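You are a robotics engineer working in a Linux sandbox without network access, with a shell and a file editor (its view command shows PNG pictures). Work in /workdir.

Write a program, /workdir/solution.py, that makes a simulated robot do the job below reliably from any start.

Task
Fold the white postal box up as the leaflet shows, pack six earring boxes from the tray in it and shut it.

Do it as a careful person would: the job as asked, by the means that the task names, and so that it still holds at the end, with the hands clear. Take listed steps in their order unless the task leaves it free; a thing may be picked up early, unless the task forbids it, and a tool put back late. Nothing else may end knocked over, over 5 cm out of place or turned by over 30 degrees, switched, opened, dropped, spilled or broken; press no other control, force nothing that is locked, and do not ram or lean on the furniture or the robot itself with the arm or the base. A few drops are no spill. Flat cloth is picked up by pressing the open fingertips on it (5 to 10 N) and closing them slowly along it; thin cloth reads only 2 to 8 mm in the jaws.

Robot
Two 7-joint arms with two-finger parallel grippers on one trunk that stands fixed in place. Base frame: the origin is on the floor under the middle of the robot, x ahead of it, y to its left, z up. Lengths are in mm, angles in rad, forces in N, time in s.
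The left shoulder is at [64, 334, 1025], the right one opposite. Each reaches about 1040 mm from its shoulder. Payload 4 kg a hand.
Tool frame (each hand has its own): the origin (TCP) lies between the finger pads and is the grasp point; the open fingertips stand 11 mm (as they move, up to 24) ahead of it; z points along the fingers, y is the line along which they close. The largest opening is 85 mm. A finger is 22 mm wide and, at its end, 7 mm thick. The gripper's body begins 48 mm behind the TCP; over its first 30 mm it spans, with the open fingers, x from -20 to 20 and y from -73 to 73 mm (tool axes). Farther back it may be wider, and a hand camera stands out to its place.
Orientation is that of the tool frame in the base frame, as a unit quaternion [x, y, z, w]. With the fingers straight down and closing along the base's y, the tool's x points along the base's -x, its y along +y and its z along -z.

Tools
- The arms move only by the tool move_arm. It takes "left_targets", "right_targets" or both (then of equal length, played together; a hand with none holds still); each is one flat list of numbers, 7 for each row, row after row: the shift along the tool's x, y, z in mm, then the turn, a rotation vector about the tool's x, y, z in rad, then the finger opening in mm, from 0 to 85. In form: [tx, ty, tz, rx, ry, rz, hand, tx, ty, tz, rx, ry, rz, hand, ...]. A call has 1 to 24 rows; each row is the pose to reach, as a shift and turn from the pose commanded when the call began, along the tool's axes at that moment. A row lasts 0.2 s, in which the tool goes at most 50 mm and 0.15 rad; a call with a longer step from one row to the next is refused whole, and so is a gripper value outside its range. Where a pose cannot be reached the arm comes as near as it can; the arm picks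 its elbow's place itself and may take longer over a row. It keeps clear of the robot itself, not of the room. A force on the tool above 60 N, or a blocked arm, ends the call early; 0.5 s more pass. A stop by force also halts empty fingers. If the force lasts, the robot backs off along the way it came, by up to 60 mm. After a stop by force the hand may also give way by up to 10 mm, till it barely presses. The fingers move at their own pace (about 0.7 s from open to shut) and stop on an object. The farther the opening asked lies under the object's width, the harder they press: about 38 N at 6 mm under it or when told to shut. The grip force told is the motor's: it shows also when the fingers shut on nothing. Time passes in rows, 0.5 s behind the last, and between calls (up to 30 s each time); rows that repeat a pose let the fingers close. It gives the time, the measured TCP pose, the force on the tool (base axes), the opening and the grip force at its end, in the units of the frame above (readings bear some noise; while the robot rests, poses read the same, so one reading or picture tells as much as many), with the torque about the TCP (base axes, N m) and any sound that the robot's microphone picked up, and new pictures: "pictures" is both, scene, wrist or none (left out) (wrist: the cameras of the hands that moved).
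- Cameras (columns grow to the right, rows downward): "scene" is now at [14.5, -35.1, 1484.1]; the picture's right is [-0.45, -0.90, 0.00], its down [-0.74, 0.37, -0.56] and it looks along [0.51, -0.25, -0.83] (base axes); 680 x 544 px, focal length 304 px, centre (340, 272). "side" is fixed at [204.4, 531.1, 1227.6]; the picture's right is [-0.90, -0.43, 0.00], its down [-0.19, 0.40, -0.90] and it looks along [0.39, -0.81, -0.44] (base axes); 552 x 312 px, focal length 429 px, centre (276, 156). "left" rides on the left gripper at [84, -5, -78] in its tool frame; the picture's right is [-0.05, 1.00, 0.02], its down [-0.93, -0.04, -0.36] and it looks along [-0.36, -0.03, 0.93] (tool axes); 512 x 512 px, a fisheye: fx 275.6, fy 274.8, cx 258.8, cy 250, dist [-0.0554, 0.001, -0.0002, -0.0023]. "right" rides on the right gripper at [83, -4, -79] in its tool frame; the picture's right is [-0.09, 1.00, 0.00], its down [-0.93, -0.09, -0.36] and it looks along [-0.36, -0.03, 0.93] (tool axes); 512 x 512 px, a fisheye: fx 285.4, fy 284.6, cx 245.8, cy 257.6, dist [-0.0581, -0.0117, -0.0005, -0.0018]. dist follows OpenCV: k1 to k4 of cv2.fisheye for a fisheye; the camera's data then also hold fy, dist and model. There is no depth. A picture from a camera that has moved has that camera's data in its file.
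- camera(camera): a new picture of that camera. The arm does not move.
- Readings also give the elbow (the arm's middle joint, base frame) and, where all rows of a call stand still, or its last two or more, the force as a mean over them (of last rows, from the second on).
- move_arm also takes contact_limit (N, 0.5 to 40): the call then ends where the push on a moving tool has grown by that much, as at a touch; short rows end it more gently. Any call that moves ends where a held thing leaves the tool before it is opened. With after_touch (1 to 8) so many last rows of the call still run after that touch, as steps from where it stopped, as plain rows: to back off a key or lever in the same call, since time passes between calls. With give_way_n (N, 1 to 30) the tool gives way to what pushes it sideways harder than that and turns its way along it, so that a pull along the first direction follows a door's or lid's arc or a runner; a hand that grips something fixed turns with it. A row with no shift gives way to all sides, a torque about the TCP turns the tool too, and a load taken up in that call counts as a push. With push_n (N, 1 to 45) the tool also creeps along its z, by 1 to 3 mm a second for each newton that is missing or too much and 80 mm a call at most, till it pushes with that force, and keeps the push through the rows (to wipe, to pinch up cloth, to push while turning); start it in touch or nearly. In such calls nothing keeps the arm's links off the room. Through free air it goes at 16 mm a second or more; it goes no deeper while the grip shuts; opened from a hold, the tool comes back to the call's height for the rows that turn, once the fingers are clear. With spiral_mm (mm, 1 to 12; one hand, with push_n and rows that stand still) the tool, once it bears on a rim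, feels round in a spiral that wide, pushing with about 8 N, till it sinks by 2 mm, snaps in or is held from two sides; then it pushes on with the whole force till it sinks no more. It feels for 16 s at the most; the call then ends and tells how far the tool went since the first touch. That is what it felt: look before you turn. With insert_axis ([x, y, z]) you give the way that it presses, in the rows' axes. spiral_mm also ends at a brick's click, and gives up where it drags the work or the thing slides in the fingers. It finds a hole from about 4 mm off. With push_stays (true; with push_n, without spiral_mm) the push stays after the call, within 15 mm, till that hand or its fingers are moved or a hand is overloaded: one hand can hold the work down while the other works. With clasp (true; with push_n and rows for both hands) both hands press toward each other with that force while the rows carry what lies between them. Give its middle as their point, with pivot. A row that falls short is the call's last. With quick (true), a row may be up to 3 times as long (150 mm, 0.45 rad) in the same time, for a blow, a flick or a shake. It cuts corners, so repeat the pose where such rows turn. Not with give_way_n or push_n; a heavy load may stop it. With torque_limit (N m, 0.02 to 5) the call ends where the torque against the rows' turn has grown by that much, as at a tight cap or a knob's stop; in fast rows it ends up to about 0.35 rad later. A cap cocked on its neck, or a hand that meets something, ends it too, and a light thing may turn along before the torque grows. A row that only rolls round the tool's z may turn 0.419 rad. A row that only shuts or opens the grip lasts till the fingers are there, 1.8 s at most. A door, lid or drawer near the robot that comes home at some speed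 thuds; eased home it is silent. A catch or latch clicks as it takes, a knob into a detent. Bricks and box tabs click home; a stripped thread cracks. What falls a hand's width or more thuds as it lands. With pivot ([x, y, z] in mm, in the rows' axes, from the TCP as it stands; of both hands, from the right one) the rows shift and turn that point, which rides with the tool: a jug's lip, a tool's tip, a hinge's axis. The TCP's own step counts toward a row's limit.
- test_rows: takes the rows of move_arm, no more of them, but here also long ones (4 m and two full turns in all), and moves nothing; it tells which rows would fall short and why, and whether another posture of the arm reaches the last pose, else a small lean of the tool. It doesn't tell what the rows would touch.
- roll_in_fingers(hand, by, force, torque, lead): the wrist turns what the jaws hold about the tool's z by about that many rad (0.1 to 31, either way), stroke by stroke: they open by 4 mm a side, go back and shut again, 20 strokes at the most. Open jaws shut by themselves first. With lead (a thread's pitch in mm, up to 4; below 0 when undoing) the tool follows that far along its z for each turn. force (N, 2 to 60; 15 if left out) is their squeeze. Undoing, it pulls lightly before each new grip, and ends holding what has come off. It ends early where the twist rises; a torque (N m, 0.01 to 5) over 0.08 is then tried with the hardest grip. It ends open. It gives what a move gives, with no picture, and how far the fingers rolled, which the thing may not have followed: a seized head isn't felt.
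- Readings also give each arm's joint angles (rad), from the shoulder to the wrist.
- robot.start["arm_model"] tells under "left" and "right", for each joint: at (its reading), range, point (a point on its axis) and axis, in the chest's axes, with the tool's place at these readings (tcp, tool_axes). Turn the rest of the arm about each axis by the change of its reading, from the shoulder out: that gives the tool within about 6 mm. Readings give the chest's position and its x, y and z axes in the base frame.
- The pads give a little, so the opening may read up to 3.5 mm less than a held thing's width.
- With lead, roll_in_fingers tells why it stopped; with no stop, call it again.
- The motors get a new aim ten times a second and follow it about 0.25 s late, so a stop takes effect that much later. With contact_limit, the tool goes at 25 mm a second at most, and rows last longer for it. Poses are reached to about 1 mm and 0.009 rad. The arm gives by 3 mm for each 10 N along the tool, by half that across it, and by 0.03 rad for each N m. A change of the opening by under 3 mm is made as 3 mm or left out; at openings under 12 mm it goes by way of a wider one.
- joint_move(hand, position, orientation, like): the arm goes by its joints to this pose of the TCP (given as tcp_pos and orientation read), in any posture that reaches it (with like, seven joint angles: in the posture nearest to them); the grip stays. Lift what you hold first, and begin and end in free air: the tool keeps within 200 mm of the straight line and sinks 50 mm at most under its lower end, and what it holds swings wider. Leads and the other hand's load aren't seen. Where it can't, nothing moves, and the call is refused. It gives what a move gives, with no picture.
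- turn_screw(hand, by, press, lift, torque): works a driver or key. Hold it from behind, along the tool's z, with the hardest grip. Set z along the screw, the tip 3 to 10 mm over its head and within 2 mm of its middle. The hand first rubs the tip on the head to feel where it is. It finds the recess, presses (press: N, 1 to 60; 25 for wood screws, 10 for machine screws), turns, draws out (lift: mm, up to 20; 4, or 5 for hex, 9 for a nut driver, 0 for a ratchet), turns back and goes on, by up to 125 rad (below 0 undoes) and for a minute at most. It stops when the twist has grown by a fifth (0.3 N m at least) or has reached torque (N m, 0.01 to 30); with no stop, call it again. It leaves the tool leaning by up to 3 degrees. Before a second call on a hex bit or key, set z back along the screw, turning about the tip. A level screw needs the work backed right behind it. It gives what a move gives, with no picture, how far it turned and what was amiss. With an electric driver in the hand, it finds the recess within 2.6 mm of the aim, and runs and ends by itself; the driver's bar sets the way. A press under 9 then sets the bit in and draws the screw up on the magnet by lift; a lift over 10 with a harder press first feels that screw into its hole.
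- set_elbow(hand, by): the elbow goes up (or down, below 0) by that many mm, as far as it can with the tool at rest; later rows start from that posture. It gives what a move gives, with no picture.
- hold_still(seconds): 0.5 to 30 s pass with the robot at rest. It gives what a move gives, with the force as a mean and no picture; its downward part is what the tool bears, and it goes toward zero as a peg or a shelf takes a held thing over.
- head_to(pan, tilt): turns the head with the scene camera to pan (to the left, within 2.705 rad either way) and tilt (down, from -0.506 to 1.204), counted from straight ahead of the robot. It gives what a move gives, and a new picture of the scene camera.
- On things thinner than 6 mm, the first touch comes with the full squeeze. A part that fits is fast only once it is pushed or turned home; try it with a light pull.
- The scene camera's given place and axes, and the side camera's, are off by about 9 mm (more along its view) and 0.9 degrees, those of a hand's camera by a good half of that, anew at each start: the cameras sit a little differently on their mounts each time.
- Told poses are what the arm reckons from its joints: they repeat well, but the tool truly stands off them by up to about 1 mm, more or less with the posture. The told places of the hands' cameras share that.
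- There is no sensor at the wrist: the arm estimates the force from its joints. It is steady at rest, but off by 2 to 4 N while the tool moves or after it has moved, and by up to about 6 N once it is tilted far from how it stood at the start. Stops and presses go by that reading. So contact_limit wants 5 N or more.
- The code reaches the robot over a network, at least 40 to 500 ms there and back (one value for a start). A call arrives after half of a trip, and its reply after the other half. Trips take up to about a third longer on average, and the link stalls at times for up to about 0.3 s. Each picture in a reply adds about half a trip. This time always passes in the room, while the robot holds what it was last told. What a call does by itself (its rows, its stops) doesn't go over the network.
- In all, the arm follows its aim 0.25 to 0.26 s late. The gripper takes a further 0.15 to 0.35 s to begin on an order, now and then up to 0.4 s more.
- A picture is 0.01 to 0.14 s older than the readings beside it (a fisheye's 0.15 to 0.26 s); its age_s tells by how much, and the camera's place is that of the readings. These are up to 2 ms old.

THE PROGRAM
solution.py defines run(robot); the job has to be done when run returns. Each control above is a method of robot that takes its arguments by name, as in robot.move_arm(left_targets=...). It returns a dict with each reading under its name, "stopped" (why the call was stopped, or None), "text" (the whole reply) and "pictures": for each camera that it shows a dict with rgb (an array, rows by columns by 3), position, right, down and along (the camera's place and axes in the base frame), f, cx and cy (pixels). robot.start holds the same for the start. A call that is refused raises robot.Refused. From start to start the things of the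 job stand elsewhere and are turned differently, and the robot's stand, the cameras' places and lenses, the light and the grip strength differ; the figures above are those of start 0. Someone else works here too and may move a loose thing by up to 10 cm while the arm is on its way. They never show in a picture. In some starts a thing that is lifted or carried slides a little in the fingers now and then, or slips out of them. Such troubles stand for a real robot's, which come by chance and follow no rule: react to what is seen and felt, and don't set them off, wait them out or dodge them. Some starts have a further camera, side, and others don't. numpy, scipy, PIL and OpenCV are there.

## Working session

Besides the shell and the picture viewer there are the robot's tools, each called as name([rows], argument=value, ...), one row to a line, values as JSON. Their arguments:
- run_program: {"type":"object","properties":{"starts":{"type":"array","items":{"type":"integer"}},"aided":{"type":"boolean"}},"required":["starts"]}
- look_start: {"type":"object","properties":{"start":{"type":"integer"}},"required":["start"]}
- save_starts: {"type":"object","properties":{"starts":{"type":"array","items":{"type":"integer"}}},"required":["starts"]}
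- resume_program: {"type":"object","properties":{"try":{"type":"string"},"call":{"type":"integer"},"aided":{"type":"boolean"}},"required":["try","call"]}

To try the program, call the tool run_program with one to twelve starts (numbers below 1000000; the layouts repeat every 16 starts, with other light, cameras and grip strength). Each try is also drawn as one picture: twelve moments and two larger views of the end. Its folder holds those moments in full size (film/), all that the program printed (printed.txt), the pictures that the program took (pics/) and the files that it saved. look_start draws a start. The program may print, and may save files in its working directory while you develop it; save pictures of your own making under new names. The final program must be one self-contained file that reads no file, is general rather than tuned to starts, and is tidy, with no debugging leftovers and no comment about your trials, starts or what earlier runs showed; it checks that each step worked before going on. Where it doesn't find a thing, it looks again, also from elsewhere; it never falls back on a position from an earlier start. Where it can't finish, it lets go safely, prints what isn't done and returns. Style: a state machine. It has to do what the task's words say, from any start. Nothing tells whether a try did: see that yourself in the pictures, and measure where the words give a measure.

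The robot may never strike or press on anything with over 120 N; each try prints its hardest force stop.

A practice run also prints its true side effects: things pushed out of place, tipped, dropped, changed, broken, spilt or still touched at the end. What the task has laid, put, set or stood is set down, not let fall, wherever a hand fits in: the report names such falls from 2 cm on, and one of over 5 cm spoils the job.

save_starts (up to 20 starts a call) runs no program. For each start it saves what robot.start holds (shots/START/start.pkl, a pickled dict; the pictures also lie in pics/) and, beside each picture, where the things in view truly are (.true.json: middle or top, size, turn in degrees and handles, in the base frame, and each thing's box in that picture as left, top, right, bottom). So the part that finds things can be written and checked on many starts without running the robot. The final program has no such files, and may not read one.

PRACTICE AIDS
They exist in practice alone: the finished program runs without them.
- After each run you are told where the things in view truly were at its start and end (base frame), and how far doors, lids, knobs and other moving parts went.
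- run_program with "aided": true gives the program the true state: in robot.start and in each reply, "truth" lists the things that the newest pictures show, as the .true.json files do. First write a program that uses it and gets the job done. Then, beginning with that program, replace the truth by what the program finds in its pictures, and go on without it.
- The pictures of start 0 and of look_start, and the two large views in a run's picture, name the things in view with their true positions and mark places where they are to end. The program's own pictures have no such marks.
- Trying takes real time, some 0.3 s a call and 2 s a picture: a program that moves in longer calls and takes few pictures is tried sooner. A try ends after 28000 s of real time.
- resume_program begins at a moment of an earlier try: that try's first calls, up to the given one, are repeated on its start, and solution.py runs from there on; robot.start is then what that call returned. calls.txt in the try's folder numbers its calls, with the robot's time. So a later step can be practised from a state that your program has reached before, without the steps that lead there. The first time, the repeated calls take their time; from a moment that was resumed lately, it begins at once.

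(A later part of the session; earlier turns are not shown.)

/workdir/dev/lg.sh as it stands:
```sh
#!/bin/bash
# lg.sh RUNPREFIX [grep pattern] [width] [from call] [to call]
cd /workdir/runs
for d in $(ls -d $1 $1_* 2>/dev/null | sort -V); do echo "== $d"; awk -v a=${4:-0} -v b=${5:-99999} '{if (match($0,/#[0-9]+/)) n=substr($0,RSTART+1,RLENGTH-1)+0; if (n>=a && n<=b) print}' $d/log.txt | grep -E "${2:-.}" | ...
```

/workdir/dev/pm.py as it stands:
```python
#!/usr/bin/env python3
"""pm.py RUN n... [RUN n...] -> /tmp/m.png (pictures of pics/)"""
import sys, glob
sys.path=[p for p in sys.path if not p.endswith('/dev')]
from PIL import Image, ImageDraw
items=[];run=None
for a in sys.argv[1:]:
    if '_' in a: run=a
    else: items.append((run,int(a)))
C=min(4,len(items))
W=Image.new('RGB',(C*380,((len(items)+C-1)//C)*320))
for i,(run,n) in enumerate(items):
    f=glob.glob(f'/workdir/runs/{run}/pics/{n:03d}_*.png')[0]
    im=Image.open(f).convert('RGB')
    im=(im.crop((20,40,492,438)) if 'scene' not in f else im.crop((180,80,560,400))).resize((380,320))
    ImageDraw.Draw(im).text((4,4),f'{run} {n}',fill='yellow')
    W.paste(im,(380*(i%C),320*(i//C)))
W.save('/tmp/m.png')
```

View /workdir/runs/091_start511/film.png

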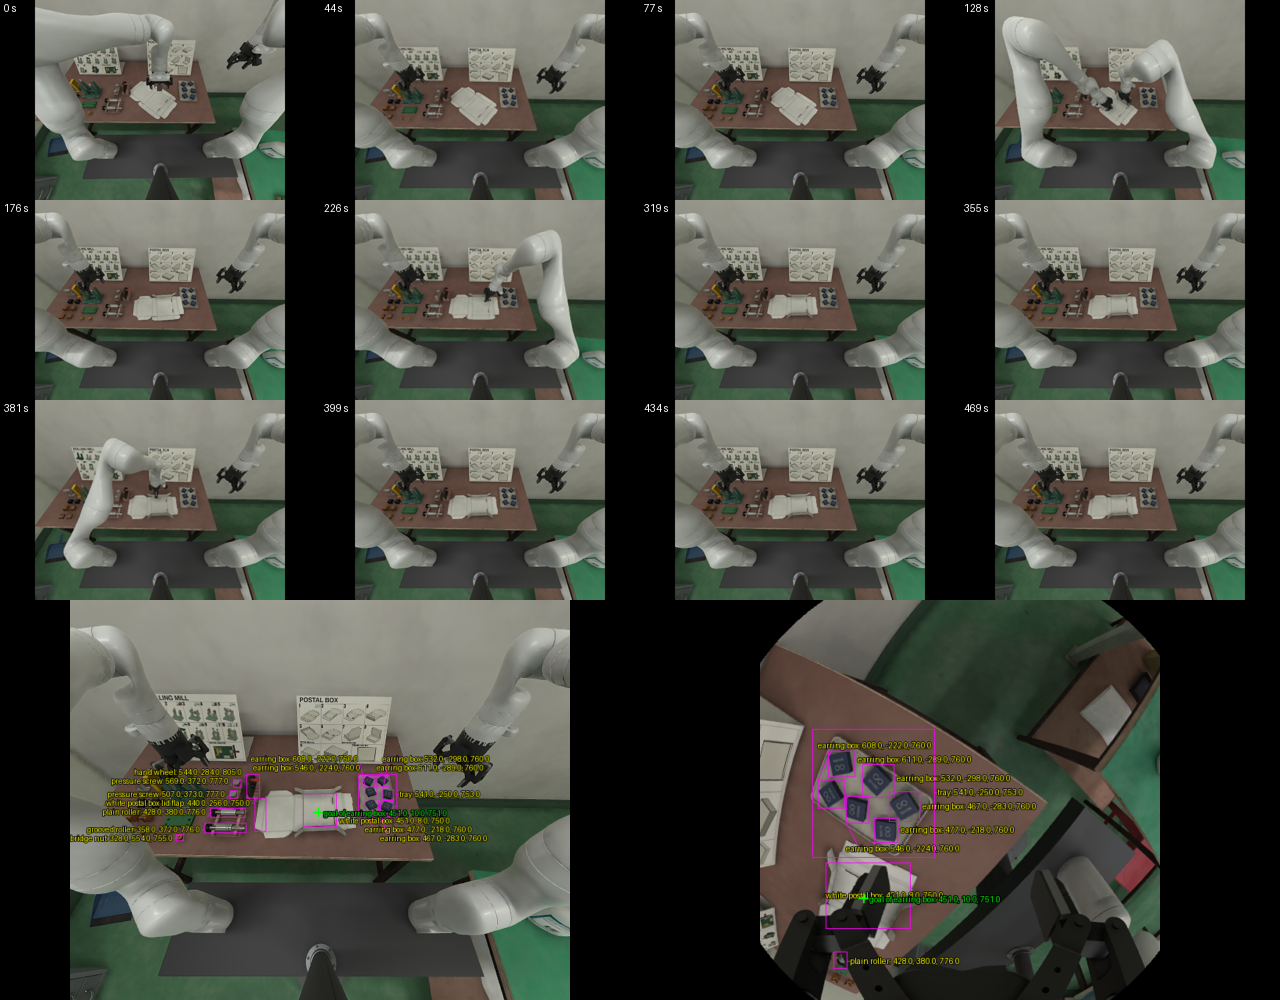

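```bash
cd /workdir/runs/091_start511; ls pics | tr '\n' ' '; ls film; grep -v "move_arm$\|hold_still$" calls.txt | head -60 | tr '\n' ';'
```

```text
000_left.json 000_left.png 000_right.json 000_right.png 000_scene.json 000_scene.png 000_side.json 000_side.png 004_scene.json 004_scene.png 006_scene.json 006_scene.png 011_left.json 011_left.png 015_left.json 015_left.png 019_left.json 019_left.png 030_right.json 030_right.png 034_right.json 034_right.png 038_right.json 038_right.png 046_scene.json 046_scene.png 047_scene.json 047_scene.png 049_scene.json 049_scene.png 054_left.json 054_left.png 080_right.json 080_right.png 083_scene.json 083_scene.png 085_scene.json 085_scene.png 090_left.json 090_left.png 098_scene.json 098_scene.png 100_scene.json 100_scene.png 101_scene.json 101_scene.png 103_scene.json 103_scene.png 107_left.json 107_left.png 117_left.json 117_left.png 123_right.json 123_right.png 149_left.json 149_left.png 152_scene.json 152_scene.png 154_scene.json 154_scene.png 158_left.json 158_left.png 168_left.json 168_left.png 170_scene.json 170_scene.png 172_scene.json 172_scene.png 173_scene.json 173_scene.png 175_scene.json 175_scene.png 179_right.json 179_right.png 189_right.json 189_right.png 191_scene.json 191_scene.png 193_scene.json 193_scene.png 194_scene.json 194_scene.png 196_scene.json 196_scene.png 200_left.json 200_left.png 210_left.json 210_left.png 212_scene.json 212_scene.png 214_scene.json 214_scene.png 215_scene.json 215_scene.png 217_scene.json 217_scene.png 221_right.json 221_right.png 231_right.json 231_right.png 233_scene.json 233_scene.png 235_scene.json 235_scene.png 236_scene.json 236_scene.png 238_scene.json 238_scene.png 242_left.json 242_left.png 252_left.json 252_left.png 00_0s.png
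01_44s.png
02_77s.png
03_128s.png
04_176s.png
05_226s.png
06_319s.png
07_355s.png
08_381s.png
09_399s.png
10_434s.png
11_469s.png
3 9.2 s head_to;5 10.8 s camera;9 24.1 s camera;12 29.4 s camera;15 34.8 s camera;23 52.5 s camera;26 58.0 s camera;29 63.4 s camera;35 77.3 s camera;36 79.0 s head_to;38 80.6 s camera;42 88.0 s camera;44 91.7 s set_elbow;62 140.6 s camera;64 147.9 s head_to;66 149.5 s camera;70 157.7 s camera;77 174.8 s head_to;79 176.5 s camera;80 178.7 s head_to;82 180.2 s camera;86 188.6 s camera;94 205.7 s camera;99 216.7 s camera;102 220.9 s set_elbow;121 279.1 s camera;123 285.9 s head_to;125 287.5 s camera;129 296.4 s camera;138 314.5 s camera;140 319.1 s head_to;142 320.7 s camera;143 323.0 s head_to;145 324.6 s camera;149 331.2 s camera;158 350.2 s camera;160 355.4 s head_to;162 357.0 s camera;163 359.3 s head_to;165 360.9 s camera;169 369.1 s camera;178 388.0 s camera;180 393.4 s head_to;182 395.0 s camera;183 397.3 s head_to;185 398.9 s camera;189 406.9 s camera;198 426.6 s camera;200 432.7 s head_to;202 434.3 s camera;203 436.6 s head_to;205 438.2 s camera;209 447.3 s camera;218 465.9 s camera;
```

```bash
cd /workdir/dev; ./build.py --stop raise_front
```

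```text
(no output)
```

run_program(starts=[511], aided=true)

```text
start 511: the program ran to its end; ended at 460 s after 216 calls; force stops 0; side effects: none; picture: runs/092_start511/film.png
truly, at the start (base frame, mm): white postal box middle [435.0, 22.0, 749.0], turned -40.0 degrees; earring box middle [477.0, -218.0, 760.0], turned 115.0 degrees; white postal box inside top [436.0, 23.0, 751.0], turned -40.0 degrees; earring box middle [611.0, -289.0, 760.0], turned 38.0 degrees; earring box middle [532.0, -298.0, 760.0], turned 164.0 degrees; earring box middle [467.0, -283.0, 760.0], turned -119.0 degrees; earring box middle [546.0, -224.0, 760.0], turned -74.0 degrees; earring box middle [608.0, -222.0, 760.0], turned -31.0 degrees; white postal box front wall middle [379.0, -46.0, 749.0], turned to -0.0 degrees (shut 90.0, open 0.0); white postal box wall top middle [365.0, -62.0, 749.0], turned to -0.0 degrees (shut 90.0, open 0.0); white postal box inner wall middle [351.0, -79.0, 749.0], turned to 0.0 degrees (shut 90.0, open 0.0); white postal box left front ear middle [294.0, 24.0, 749.0], turned to 0.0 degrees (shut 90.0, open 0.0); white postal box left side middle [350.0, 92.0, 749.0], turned to 0.0 degrees (shut 90.0, open 0.0); white postal box back wall middle [491.0, 90.0, 749.0], turned to -0.0 degrees (shut 90.0, open 0.0); white postal box right front ear middle [463.0, -116.0, 749.0], turned to 0.0 degrees (shut 90.0, open 0.0); white postal box right side middle [520.0, -48.0, 749.0], turned to 0.0 degrees (shut 90.0, open 0.0)
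truly, at the end (base frame, mm): white postal box middle [451.0, 12.0, 750.0], turned -1.0 degrees; earring box middle [477.0, -218.0, 760.0], turned 115.0 degrees; white postal box inside top [451.0, 14.0, 751.0], turned -1.0 degrees; earring box middle [611.0, -289.0, 760.0], turned 38.0 degrees; earring box middle [532.0, -298.0, 760.0], turned 164.0 degrees; earring box middle [467.0, -283.0, 760.0], turned -119.0 degrees; earring box middle [546.0, -224.0, 760.0], turned -74.0 degrees; earring box middle [608.0, -222.0, 760.0], turned -31.0 degrees; plain roller middle [428.0, 380.0, 776.0], turned -91.0 degrees; pressure screw middle [507.0, 373.0, 777.0], turned -91.0 degrees; grooved roller middle [358.0, 372.0, 776.0], turned -91.0 degrees; hand wheel middle [544.0, 284.0, 805.0], turned 89.0 degrees; pressure screw middle [569.0, 372.0, 777.0], turned -91.0 degrees; white postal box lid flap middle [453.0, 260.0, 750.0], turned to 0.0 degrees (shut 90.0, open 0.0); bridge nut middle [328.0, 554.0, 755.0], turned -91.0 degrees; tray middle [541.0, -250.0, 753.0], turned -93.0 degrees
truly, parts that move: white postal box front wall turns from 90 (shut) to 0 (open) degrees: -0 at the start, -0.1 to 1 on the way, 0.1 at the end; white postal box wall top turns from 90 (shut) to 0 (open) degrees: -0 at the start, -0 to 0.3 on the way, 0.2 at the end; white postal box inner wall turns from 90 (shut) to 0 (open) degrees: 0 at the start, 0 to 0.1 on the way, 0.1 at the end; white postal box left front ear turns from 90 (shut) to 0 (open) degrees: 0 at the start, -70.6 to 0.1 on the way, -39.5 at the end; white postal box left side turns from 90 (shut) to 0 (open) degrees: 0 at the start, 0 to 157.7 on the way, 93.4 at the end; white postal box back wall turns from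 90 (shut) to 0 (open) degrees: -0 at the start, -0.1 to 6.3 on the way, -0 at the end; white postal box right front ear turns from 90 (shut) to 0 (open) degrees: 0 at the start, -58.9 to 0 on the way, -29.8 at the end; white postal box right side turns from 90 (shut) to 0 (open) degrees: 0 at the start, 0 to 154.3 on the way, 91.3 at the end
fold_second_side: stopped in row 17 (left hand): the arm was blocked; the commanded pose is now the measured one
fold_front_ears: the box has not come along
fold_front_ears: the box has not come along
fold_front_ears: the box has not come along
fold_front_ears: the box has not come along
fold_front_ears: the box has not come along
Not done: fold front ears, raise front, roll front, lock front, fold back ears, raise back, fold far wing, fold near wing, fold tuck, pick case, place case, shut lid, check lid. 0 of six earring boxes are packed.
```

```bash
cd /workdir/dev; ./lg.sh 092_start511 'room|pinch|slid|inspect|TROUBLE|STATE|note|limit|confirm|found|at \[' 220; cd /tmp; python3 /workdir/dev/pm.py 091_start511 85 100 103 117 154 168 175 189 196 210 217 231
```

```text
== 092_start511
#0 STATE name=find_blank Q [0.8 0.4 -0 1.5 0 1.3 2.3] [0.4 0.4 1.1 1.4 -0.4 1.5 -2.5] || {x=435 y=22 z=748 yaw=50}
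#5 found share=0.89
#5 STATE name=calibrate Q [0.5 0.2 0.8 1.8 -0.1 1.3 -0.7] [0.4 0.1 0.6 1.8 -0.1 1.3 -0.8] ERR 14.5,-2.9,0.3
#35 STATE name=fold_first_side Q [0.7 0.2 1 1.8 -0.2 1.3 -0.7] [0.5 0.2 0.8 1.8 -0.1 1.3 -0.8] ERR -0.7,0.6,0.2
#42 confirm share=0.84 moved=0.55 ERR -0.7,0.6,0.2
 #45 note: ['left hand out of reach, approached as far as the arm can: row 1']
#62 inspect shares=[0.84] angles={rs=90.8 rfe=-29 rbe=-31} ERR -0.3,-0.5,0.2
#62 STATE name=fold_second_side Q [0.4 0.2 0.6 1.8 -0.1 1.2 -0.8] [1 0.4 0.3 1.6 -0.2 1.1 -0.6] ERR 0.2,-0.1,-0
#66 room now=728.4 best=27.1 goal=[450 30 95] ERR 0.2,-0.1,-0
#70 confirm share=0.88 moved=1.61 ERR 0.2,-0.1,-0
#73 pinch | l [-0.8 -91 12 ] e=[-0.9 -0.3 0 ] f=[0.4 1.3 -0.4] g=2.9 || {x=434 y=23}
 #74 note: ['stopped in row 17 (left hand): the arm was blocked; the commanded pose is now the measured one']
#74 TROUBLE text=stopped in row 17 (left hand): the arm was blocked; the commanded pose is now the measured one ERR -12.2,55.7,-43.5 || {x=446 y=-33 z=752 yaw=93 tip=10 back=6.3 rw=1.30}
 at [('fold_second_side', 1383), ('make_room', 1082), ('move', 778), ('together', 774)]
#74 STATE name=recover Q [0.8 0.9 0.5 1.4 -0.7 0.9 -1.7] [0.5 0.2 0.8 1.8 -0.1 1.3 -0.8] ERR -12.2,55.7,-43.5
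#80 found share=0.85 ERR -12.2,57.7,-43.5 || {y=-35 z=749 tip=2}
#80 STATE name=fold_second_side Q [0.5 0.1 0.7 1.8 -0.1 1.3 -0.8] [0.5 0.2 0.8 1.8 -0.1 1.3 -0.8] ERR 1.5,-0.5,0.9
#83 room now=4428 best=7.6 goal=[450 5 90] ERR 1.5,-0.5,0.9
#87 confirm share=0.43 moved=4.3 ERR 1.5,-0.5,0.9 || {front=1.00 back=1.20}
#89 pinch | l [0.2 -92.1 11.8] e=[0.6 0.3 -0.2] f=[0.4 0.1 0.1] g=2.9 || {x=445 y=-36 yaw=94}
#90 slid | l [0.3 -92 12.7] e=[0.5 0.3 0.2] f=[-0.7 0.4 -2.2] g=2.9 || {x=451 y=3 yaw=90 tip=3 rs=90}
#95 inspect shares=[0.71] angles={} ERR -1,2,0 || {z=748 tip=0 lbe=1.40 back=0.00}
#99 confirm share=0.92 moved=1.35 ERR -0.8,0.8,0.1
 #102 note: ['left hand out of reach, approached as far as the arm can: row 1']
#120 inspect shares=[0.8] angles={ls=94.4 lfe=-39 lbe=-42} ERR -1.6,1.7,-1.2
#120 STATE name=fold_front_ears Q [0.4 0.1 0.6 1.8 -0.1 1.3 -0.8] [1.3 0.3 0.5 1.8 -0.2 1 -0.8] ERR -0.6,0.4,-0.6
#124 room now=2011.6 best=17.9 goal=[450 30 90] ERR -0.6,0.4,-0.6
#128 confirm share=0.83 moved=1.58 ERR -0.6,0.4,-0.6
#131 pinch | l [0.3 -91.7 12.2] e=[0.2 0.3 0.2] f=[0 -0.9 -0.3] g=2.9 || {y=2 yaw=90}
#132 slid | l [-17.2 -90.4 15.7] e=[0 0 0] f=[1.2 -19.7 -1.9] g=3.2 || {x=450 y=12 z=749 tip=2 back=1.00}
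#137 inspect shares=[0.85] angles={} ERR 1,18,0 || {x=449 z=748 tip=0 back=-0.00}
#137 TROUBLE text=the box has not come along ERR -1.3,0.6,-0.7
 at [('fold_front_ears', 1388), ('make_room', 1088)]
#137 STATE name=recover Q [0.9 0.3 0.3 1.8 -0.1 1 -0.6] [0.7 0.2 1 1.8 -0.2 1.3 -0.7] ERR -1.3,0.6,-0.7
#141 found share=0.86 ERR -1.3,0.6,-0.7
#141 STATE name=fold_front_ears Q [0.4 0.1 0.7 1.8 -0.1 1.3 -0.8] [0.7 0.2 1 1.8 -0.2 1.3 -0.7] ERR -0.4,0.8,-0.8
#144 room now=498.3 best=17.9 goal=[450 30 90] ERR -0.4,0.8,-0.8
#148 confirm share=0.80 moved=1.71 ERR -0.4,0.8,-0.8
#150 pinch | l [0.1 -91.5 11.9] e=[0 0.1 -0.1] f=[-1.9 0.6 -1.9] g=2.9 || {x=448 yaw=89}
#151 slid | l [-18.8 -90.5 16.7] e=[0 0 0] f=[-0.2 -21 -2.2] g=3.2 || {x=450 z=750 yaw=90 tip=2}
#156 inspect shares=[0.88] angles={} ERR 1,18,0 || {x=449 z=748 tip=0}
#156 TROUBLE text=the box has not come along ERR -1.1,0.5,-0.7
 at [('fold_front_ears', 1388), ('make_room', 1088)]
#156 STATE name=recover Q [0.9 0.3 0.2 1.8 -0.1 1 -0.7] [0.7 0.2 1 1.8 -0.2 1.3 -0.7] ERR -1.1,0.5,-0.7
#160 found share=0.85 ERR -1.1,0.5,-0.7
#160 STATE name=fold_front_ears Q [0.4 0.2 0.7 1.8 -0.1 1.3 -0.8] [0.7 0.2 1 1.8 -0.2 1.3 -0.7] ERR -0.6,0.6,-0.7
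#163 room now=507.3 best=27.1 goal=[450 30 95] ERR -0.6,0.6,-0.7
#167 confirm share=0.80 moved=0.71 ERR -0.6,0.6,-0.7
#170 pinch | l [-0.7 -91.4 12.1] e=[-0.1 -0.7 0.1] f=[-0.3 -0.5 -1.3] g=2.9 || {x=448}
#171 slid | l [-25.7 -90.1 18.6] e=[0 0 0] f=[3.4 -26 -2.9] g=4 || {x=452 z=750 tip=4 rs=91.4}
#176 inspect shares=[0.83] angles={} ERR -1,19,5 || {x=451 y=11 z=748 tip=0}
#176 TROUBLE text=the box has not come along ERR -1.4,1.3,-0.4
 at [('fold_front_ears', 1388), ('make_room', 1088)]
#176 STATE name=recover Q [1 0.4 0.4 1.7 -0.2 1.1 -0.5] [0.7 0.2 1 1.8 -0.2 1.3 -0.7] ERR -1.4,1.3,-0.4
#180 found share=0.89 ERR -1.4,1.3,-0.4
#180 STATE name=fold_front_ears Q [0.5 0.2 0.8 1.8 -0.1 1.3 -0.7] [0.7 0.2 1 1.8 -0.2 1.3 -0.7] ERR -0.8,1.1,-0.5
#183 room now=553.9 best=17.9 goal=[450 30 90] ERR -0.8,1.1,-0.5
#187 confirm share=0.77 moved=0.40 ERR -0.8,1.1,-0.5
#190 pinch | r [0.7 -91.9 12.2] e=[0.4 0.7 0.2] f=[2.1 2.2 -0.8] g=2.9 || {rs=90.2}
#191 slid | r [-17.5 -94.3 13.8] e=[0 0 0] f=[-1.7 -20.2 7.3] g=3.2 || {x=453 tip=1 back=1.30}
#196 inspect shares=[0.88] angles={} ERR -3,19,0 || {tip=0 back=-0.10}
#196 TROUBLE text=the box has not come along ERR -0.3,-0.1,0.3
 at [('fold_front_ears', 1388), ('make_room', 1088)]
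#196 STATE name=recover Q [0.5 0.2 0.8 1.8 -0.1 1.3 -0.7] [1.3 0.6 0.6 1.3 -0.4 1.3 -0.7] ERR -0.3,-0.1,0.3
#200 found share=0.85 ERR -0.3,-0.1,0.3
#200 STATE name=fold_front_ears Q [0.5 0.2 0.8 1.8 -0.1 1.3 -0.7] [0.8 0.2 1.1 1.8 -0.2 1.3 -0.6] ERR -0,0.6,0.2
#203 room now=618.1 best=27.1 goal=[450 30 95] ERR -0,0.6,0.2
#207 confirm share=0.69 moved=0.87 ERR -0,0.6,0.2 || {front=0.00}
#209 pinch | l [0.2 -91 12 ] e=[-0.5 0.2 -0 ] f=[-1.4 -0.7 -0.8] g=2.9 || {x=452}
#210 slid | l [-24.7 -90.1 18.2] e=[0 0 0] f=[6 -29.2 -2.5] g=4 || {x=451 y=12 z=750 tip=3 rs=91.3}
#215 inspect shares=[0.91] angles={} ERR -1,18,6 || {z=748 yaw=89 tip=0}
#215 TROUBLE text=the box has not come along ERR -1.8,0.4,0
 at [('fold_front_ears', 1388), ('make_room', 1088)]
```

View /tmp/m.png

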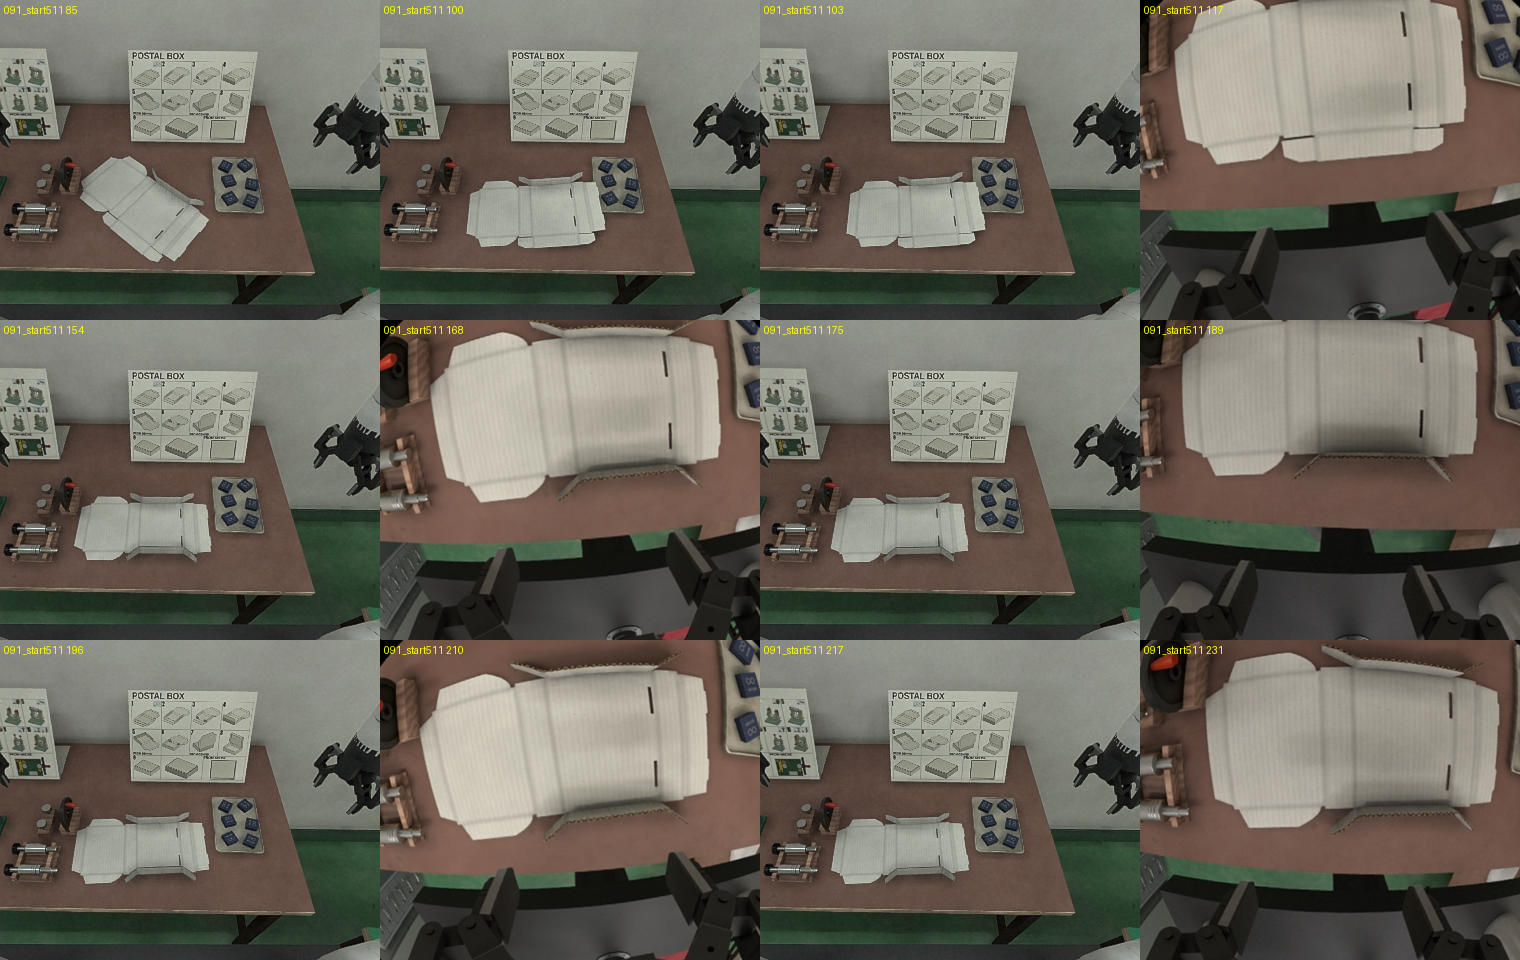

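```bash
cd /workdir; ls; ls dev; md5sum solution.py dev/final_v2.txt; wc -l dev/p*.py; ls runs 2>/dev/null | tail -20
```

```text
dev
pics
runs
shots
solution.py
start0
v1
build.py
d_wrap.py
devlib.py
e1.py
e2.py
e3.py
e4.py
e5.py
e6.py
e7.py
ed.py
final_v1.txt
final_v2.txt
fl.sh
last.sh
lg.sh
lib0.py
lib1.py
lib2.py
mont.py
p0_head.py
p1_model.py
p2_vision.py
p3_search.py
p3_t_cases.py
p4_arms.py
p5_job.py
peek.py
pm.py
reach.txt
stat.py
sv.py
t1.py
t2.py
t3.py
t4.py
t5.py
t6.py
t7.py
t8.py
t9.py
ta.py
tc.py
tf.py
tg.py
tp.py
tq.py
tr.py
vis0.py
4b2e59de12e15617ab7581cebf13e319  solution.py
dbb913af77f4f1c055e1c98cd38961bc  dev/final_v2.txt
   52 dev/p0_head.py
  153 dev/p1_model.py
  244 dev/p2_vision.py
  103 dev/p3_search.py
  106 dev/p3_t_cases.py
  208 dev/p4_arms.py
  892 dev/p5_job.py
   14 dev/peek.py
   18 dev/pm.py
 1790 total
088_start406
088_start407
088_start408
088_start409
088_start410
089_start405
090_start405
091_start500
091_start501
091_start502
091_start503
091_start504
091_start505
091_start506
091_start507
091_start508
091_start509
091_start510
091_start511
092_start511
```

```bash
cd /workdir/dev; cat p0_head.py p1_model.py; cat build.py; cat lg.sh
```

```text
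"""Fold a postal box from its flat blank, pack six earring boxes in it and shut it.

Lengths are in mm, angles in degrees and forces in N.
"""
import collections
import contextlib
import dataclasses
import math

import cv2
import numpy as np
from scipy import linalg, ndimage, optimize
from scipy.spatial.transform import Rotation

HANDS = ('left', 'right')
OTHER = {'left': 'right', 'right': 'left'}
SIGN = {'left': 1, 'right': -1}
X, Y, Z = np.eye(3)


class Trouble(Exception):
    """A step has not worked."""


def sin(angle):
    return math.sin(math.radians(angle))


def cos(angle):
    return math.cos(math.radians(angle))


def toward(angle):
    return np.array([cos(angle), sin(angle)])


def bearing(v):
    return math.degrees(math.atan2(v[1], v[0]))


def wrap(angle, half=180.):
    return (angle + half) % (2 * half) - half


def unit(v):
    return np.asarray(v, float) / np.linalg.norm(v)


def turn(axis, angle):
    return Rotation.from_rotvec(np.radians(angle) * np.asarray(axis, float)).as_matrix()


# ---------------------------------------------------------------- the box
# Box axes: u from the floor's middle toward the lid, v to the left, w up from the table.

CARD = 3.0


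def mirrored(half):
    return half + [(u, -v) for u, v in reversed(half)]


def blank_panels():
    """name: (parent, point on the crease, crease axis, outline on the flat blank)."""
    panels = {
        'floor': (None, None, None, mirrored([(-69, 91.5), (69, 91.5)])),
        'front': ('floor', (-69, 0), Y, mirrored([(-106, 92.7), (-69, 92.7)])),
        'top': ('front', (-106, 0), Y, mirrored([(-112, 88.5), (-106, 88.5)])),
        'inner': ('top', (-112, 0), Y, mirrored([(-148.2, 33.5), (-150, 35), (-150, 65.5), (-148.2, 67),
                                                 (-148.2, 86), (-112, 88.5)])),
        'back': ('floor', (69, 0), -Y, mirrored([(69, 92.7), (106, 92.7)])),
        'lid': ('back', (106, 0), -Y, mirrored([(106, 88), (235, 88)])),
        'tuck': ('lid', (235, 0), -Y, mirrored([(235, 82), (264, 71.3)])),
    }
    for hand, s in zip(HANDS, (1, -1)):
        def sided(points):
            return [(u, s * v) for u, v in points[::s]]
        panels[hand + ' side'] = ('floor', (0, s * 91.5), s * X,
                                  sided([(-66, 91.5), (-66, 128.5), (66, 128.5), (66, 91.5)]))
        panels[hand + ' front ear'] = (hand + ' side', (-66, 0), Y,
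                                       sided([(-113, 94.8), (-113, 117), (-92, 127), (-66, 127), (-66, 94.8)]))
        panels[hand + ' back ear'] = (hand + ' side', (66, 0), -Y,
                                      sided([(66, 94.8), (66, 127), (90, 127), (110, 117), (110, 94.8)]))
        panels[hand + ' wing'] = ('lid', (0, s * 88), s * X,
                                  sided([(113, 88), (114, 95), (122, 105), (144, 116.7), (217, 116.7), (228, 88)]))
    return {k: (p, c, a, np.array(o, float)) for k, (p, c, a, o) in panels.items()}


PANELS = blank_panels()
SLOTS = [np.array([(-65.3, s * 32), (-65.3, s * 68.5), (-61.2, s * 68.5), (-61.2, s * 32)][::-s], float) for s in (1, -1)]


def within(outline, points):
    """Which of the 2-D points lie inside the outline."""
    a, b = outline, np.roll(outline, -1, 0)
    x, y = points[..., 0, None], points[..., 1, None]
    cross = (a[:, 1] > y) != (b[:, 1] > y)
    at = a[:, 0] + (y - a[:, 1]) * (b[:, 0] - a[:, 0]) / np.where(a[:, 1] == b[:, 1], 1, b[:, 1] - a[:, 1])
    return (cross & (x < at)).sum(-1) % 2 == 1


def outline_samples(spacing=4.):
    """Points along each panel's cut edges and creases: name -> (points, outward normals, is a cut edge)."""
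    samples = {}
    for name, (_, _, _, outline) in PANELS.items():
        points, normals = [], []
        for ring in [outline] + (SLOTS if name == 'floor' else []):
            for a, b in zip(ring, np.roll(ring, -1, 0)):
                length = np.linalg.norm(b - a)
                if length > 6:
                    along = (b - a) / length
                    for t in np.linspace(3, length - 3, max(1, round((length - 6) / spacing) + 1)):
                        points.append(a + t * along)
                        normals.append([-along[1], along[0]])
        points, normals = np.array(points), np.array(normals)
        joined = np.zeros(len(points), bool)
        for other, (_, _, _, ring) in PANELS.items():
            if other != name:
                joined |= within(ring, points + 0.5 * normals)
        samples[name] = points, normals, ~joined
    return samples


SAMPLES = outline_samples()


class Box:
    """The box's place (x, y, z of the table, yaw of u), whether it is tipped back on its lid, and each crease's angle."""

    def __init__(self, **values):
        self.values = dict.fromkeys(['x', 'y', 'z', 'yaw', 'on lid'] + list(PANELS)[1:], 0.)
        self.values.update(values)

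    def __getitem__(self, name):
        return self.values[name]

    def changed(self, changes):
        return Box(**{**self.values, **changes})

    def stances(self):
        """The ways in which it can stand as it is folded."""
        return [self] + [self.changed({'on lid': 1 - self['on lid']})] * int(20 < self['back'] < 70)

    def walls(self, play):
        return {name: play for name in ('left side', 'right side', 'back') if self[name]}

    def lid_rise(self):
        return 180 - self['back'] - self['lid']

    def at(self, u, v, w=0.):
        return np.array([self['x'], self['y'], self['z']]) + turn(Z, self['yaw']) @ [u, v, w]

    def local(self, point):
        return turn(Z, -self['yaw']) @ (np.asarray(point) - self.at(0, 0))

    def holds(self, point):
        return (np.abs(self.local([*point[:2], 0])[:2]) < (62, 88)).all()

    def carried(self, place, before):
        """Where a thing that lay in the box at this place (x, y, yaw) before lies now."""
        return np.r_[self.at(*before.local([*place[:2], 0]))[:2], place[2] + self['yaw'] - before['yaw']]

    def from_walls(self, points):
        """How far the points (x, y) stay from the walls."""
        return min(abs(max(np.abs(self.local([*point, 0])[:2]) - (66, 91.5))) for point in points)

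    def frames(self):
        """name -> (R, t), which take a point of the flat blank's middle plane to the base frame."""
        frames, tip = {}, self['on lid'] * self['back']
        for name, (parent, crease, axis, _) in PANELS.items():
            if parent is None:
                (R, t), crease, axis, angle = (turn(Z, self['yaw']), self.at(0, 0, CARD / 2)), (69, 0), Y, tip
            else:
                (R, t), angle = frames[parent], self[name]
            fold, pivot = turn(axis, angle), np.array([*crease, 0.])
            frames[name] = R @ fold, t + R @ (pivot - fold @ pivot)
        return frames

    def point(self, name, u, v, off=0.):
        R, t = self.frames()[name]
        return R @ [u, v, off] + t

    def height(self):
        return max((PANELS[name][3] @ R[2, :2] + t[2]).max() for name, (R, t) in self.frames().items()) - self['z']

    def footprint(self):
        """Points (u, v) under the cut edges."""
        frames = self.changed({'x': 0, 'y': 0, 'yaw': 0}).frames()
        return np.vstack([points[cut][::4] @ frames[name][0][:2, :2].T + frames[name][1][:2]
                          for name, (points, _, cut) in SAMPLES.items()])

    def hits(self, eye, points, skip=None):
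        """For each point, the share of the way from the eye to it at which the ray first meets card."""
        first = np.full(len(points), np.inf)
        for name, (R, t) in self.frames().items():
            if name == skip:
                continue
            e, p = (eye - t) @ R, (points - t) @ R
            for face in (-CARD / 2, CARD / 2):
                share = (face - e[2]) / np.where(p[:, 2] == e[2], 1e-9, p[:, 2] - e[2])
                met = (share > 0) & within(PANELS[name][3], e[:2] + share[:, None] * (p[:, :2] - e[:2]))
                first = np.where(met, np.minimum(first, share), first)
        return first


#!/usr/bin/env python3
"""build.py [--stop STATE] [--resume RUN STATE [k]] [--final] [--nokeep]"""
import sys, re, os
os.chdir('/workdir/dev')
a=sys.argv[1:]
src=''.join(open(f).read() for f in sorted(os.listdir('.')) if re.match(r'p\d_.*\.py$',f))
if '--final' in a:
    src=re.sub(r"    def note\(self.*\n        pass\n\n","",src)
    src=re.sub(r"(?m)^ *self\.note\(.*\n","",src)
    src=re.sub(r"(?m)^.*# dev$\n","",src)
else:
    stop=a[a.index('--stop')+1] if '--stop' in a else None
    res={}
    for i in [i for i,x in enumerate(a) if x=='--resume']:
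        run,state=a[i+1],a[i+2]
        k=int(a[i+3]) if len(a)>i+3 and a[i+3].isdigit() else 0
        l=[l.split() for l in open(f'../runs/{run}/states.txt') if l.split()[1]==state][k]
        t=[int(re.search(r't=(\d+)',x)[1]) for x in open(f'../runs/{run}/log.txt') if x.startswith(f'#{l[0]} t=')][0]
        res[t]=(state,l[2],int(l[0])); print(run,'resume at call',l[0])
    src+=f'\nSTOP={stop!r}\nRESUME={res!r}\nMAXT={a[a.index("--maxt")+1] if "--maxt" in a else 99}\nPEEK={dict(x.split(":") for x in a[a.index("--peek")+1].split(",")) if "--peek" in a else {}}\nDROPS=[{a[a.index("--drops")+1] if "--drops" in a else ""}]\nKEEP={"--nokeep" not in a}\n'+open('d_wrap.py').read()
open('../solution.py','w').write(src)
compile(src,'solution.py','exec')
#!/bin/bash
# lg.sh RUNPREFIX [grep pattern] [width] [from call] [to call]
cd /workdir/runs
for d in $(ls -d $1 $1_* 2>/dev/null | sort -V); do echo "== $d"; awk -v a=${4:-0} -v b=${5:-99999} '{if (match($0,/#[0-9]+/)) n=substr($0,RSTART+1,RLENGTH-1)+0; if (n>=a && n<=b) print}' $d/log.txt | grep -E "${2:-.}" | sed -E 's/ t=[0-9]+//; s/\.0\b//g; s/\[ +/[/g; s/ +/ /g; s/\. /  /g; s/\.\]/]/g; s/ +/ /g' | cut -c1-${3:-170}; done
```

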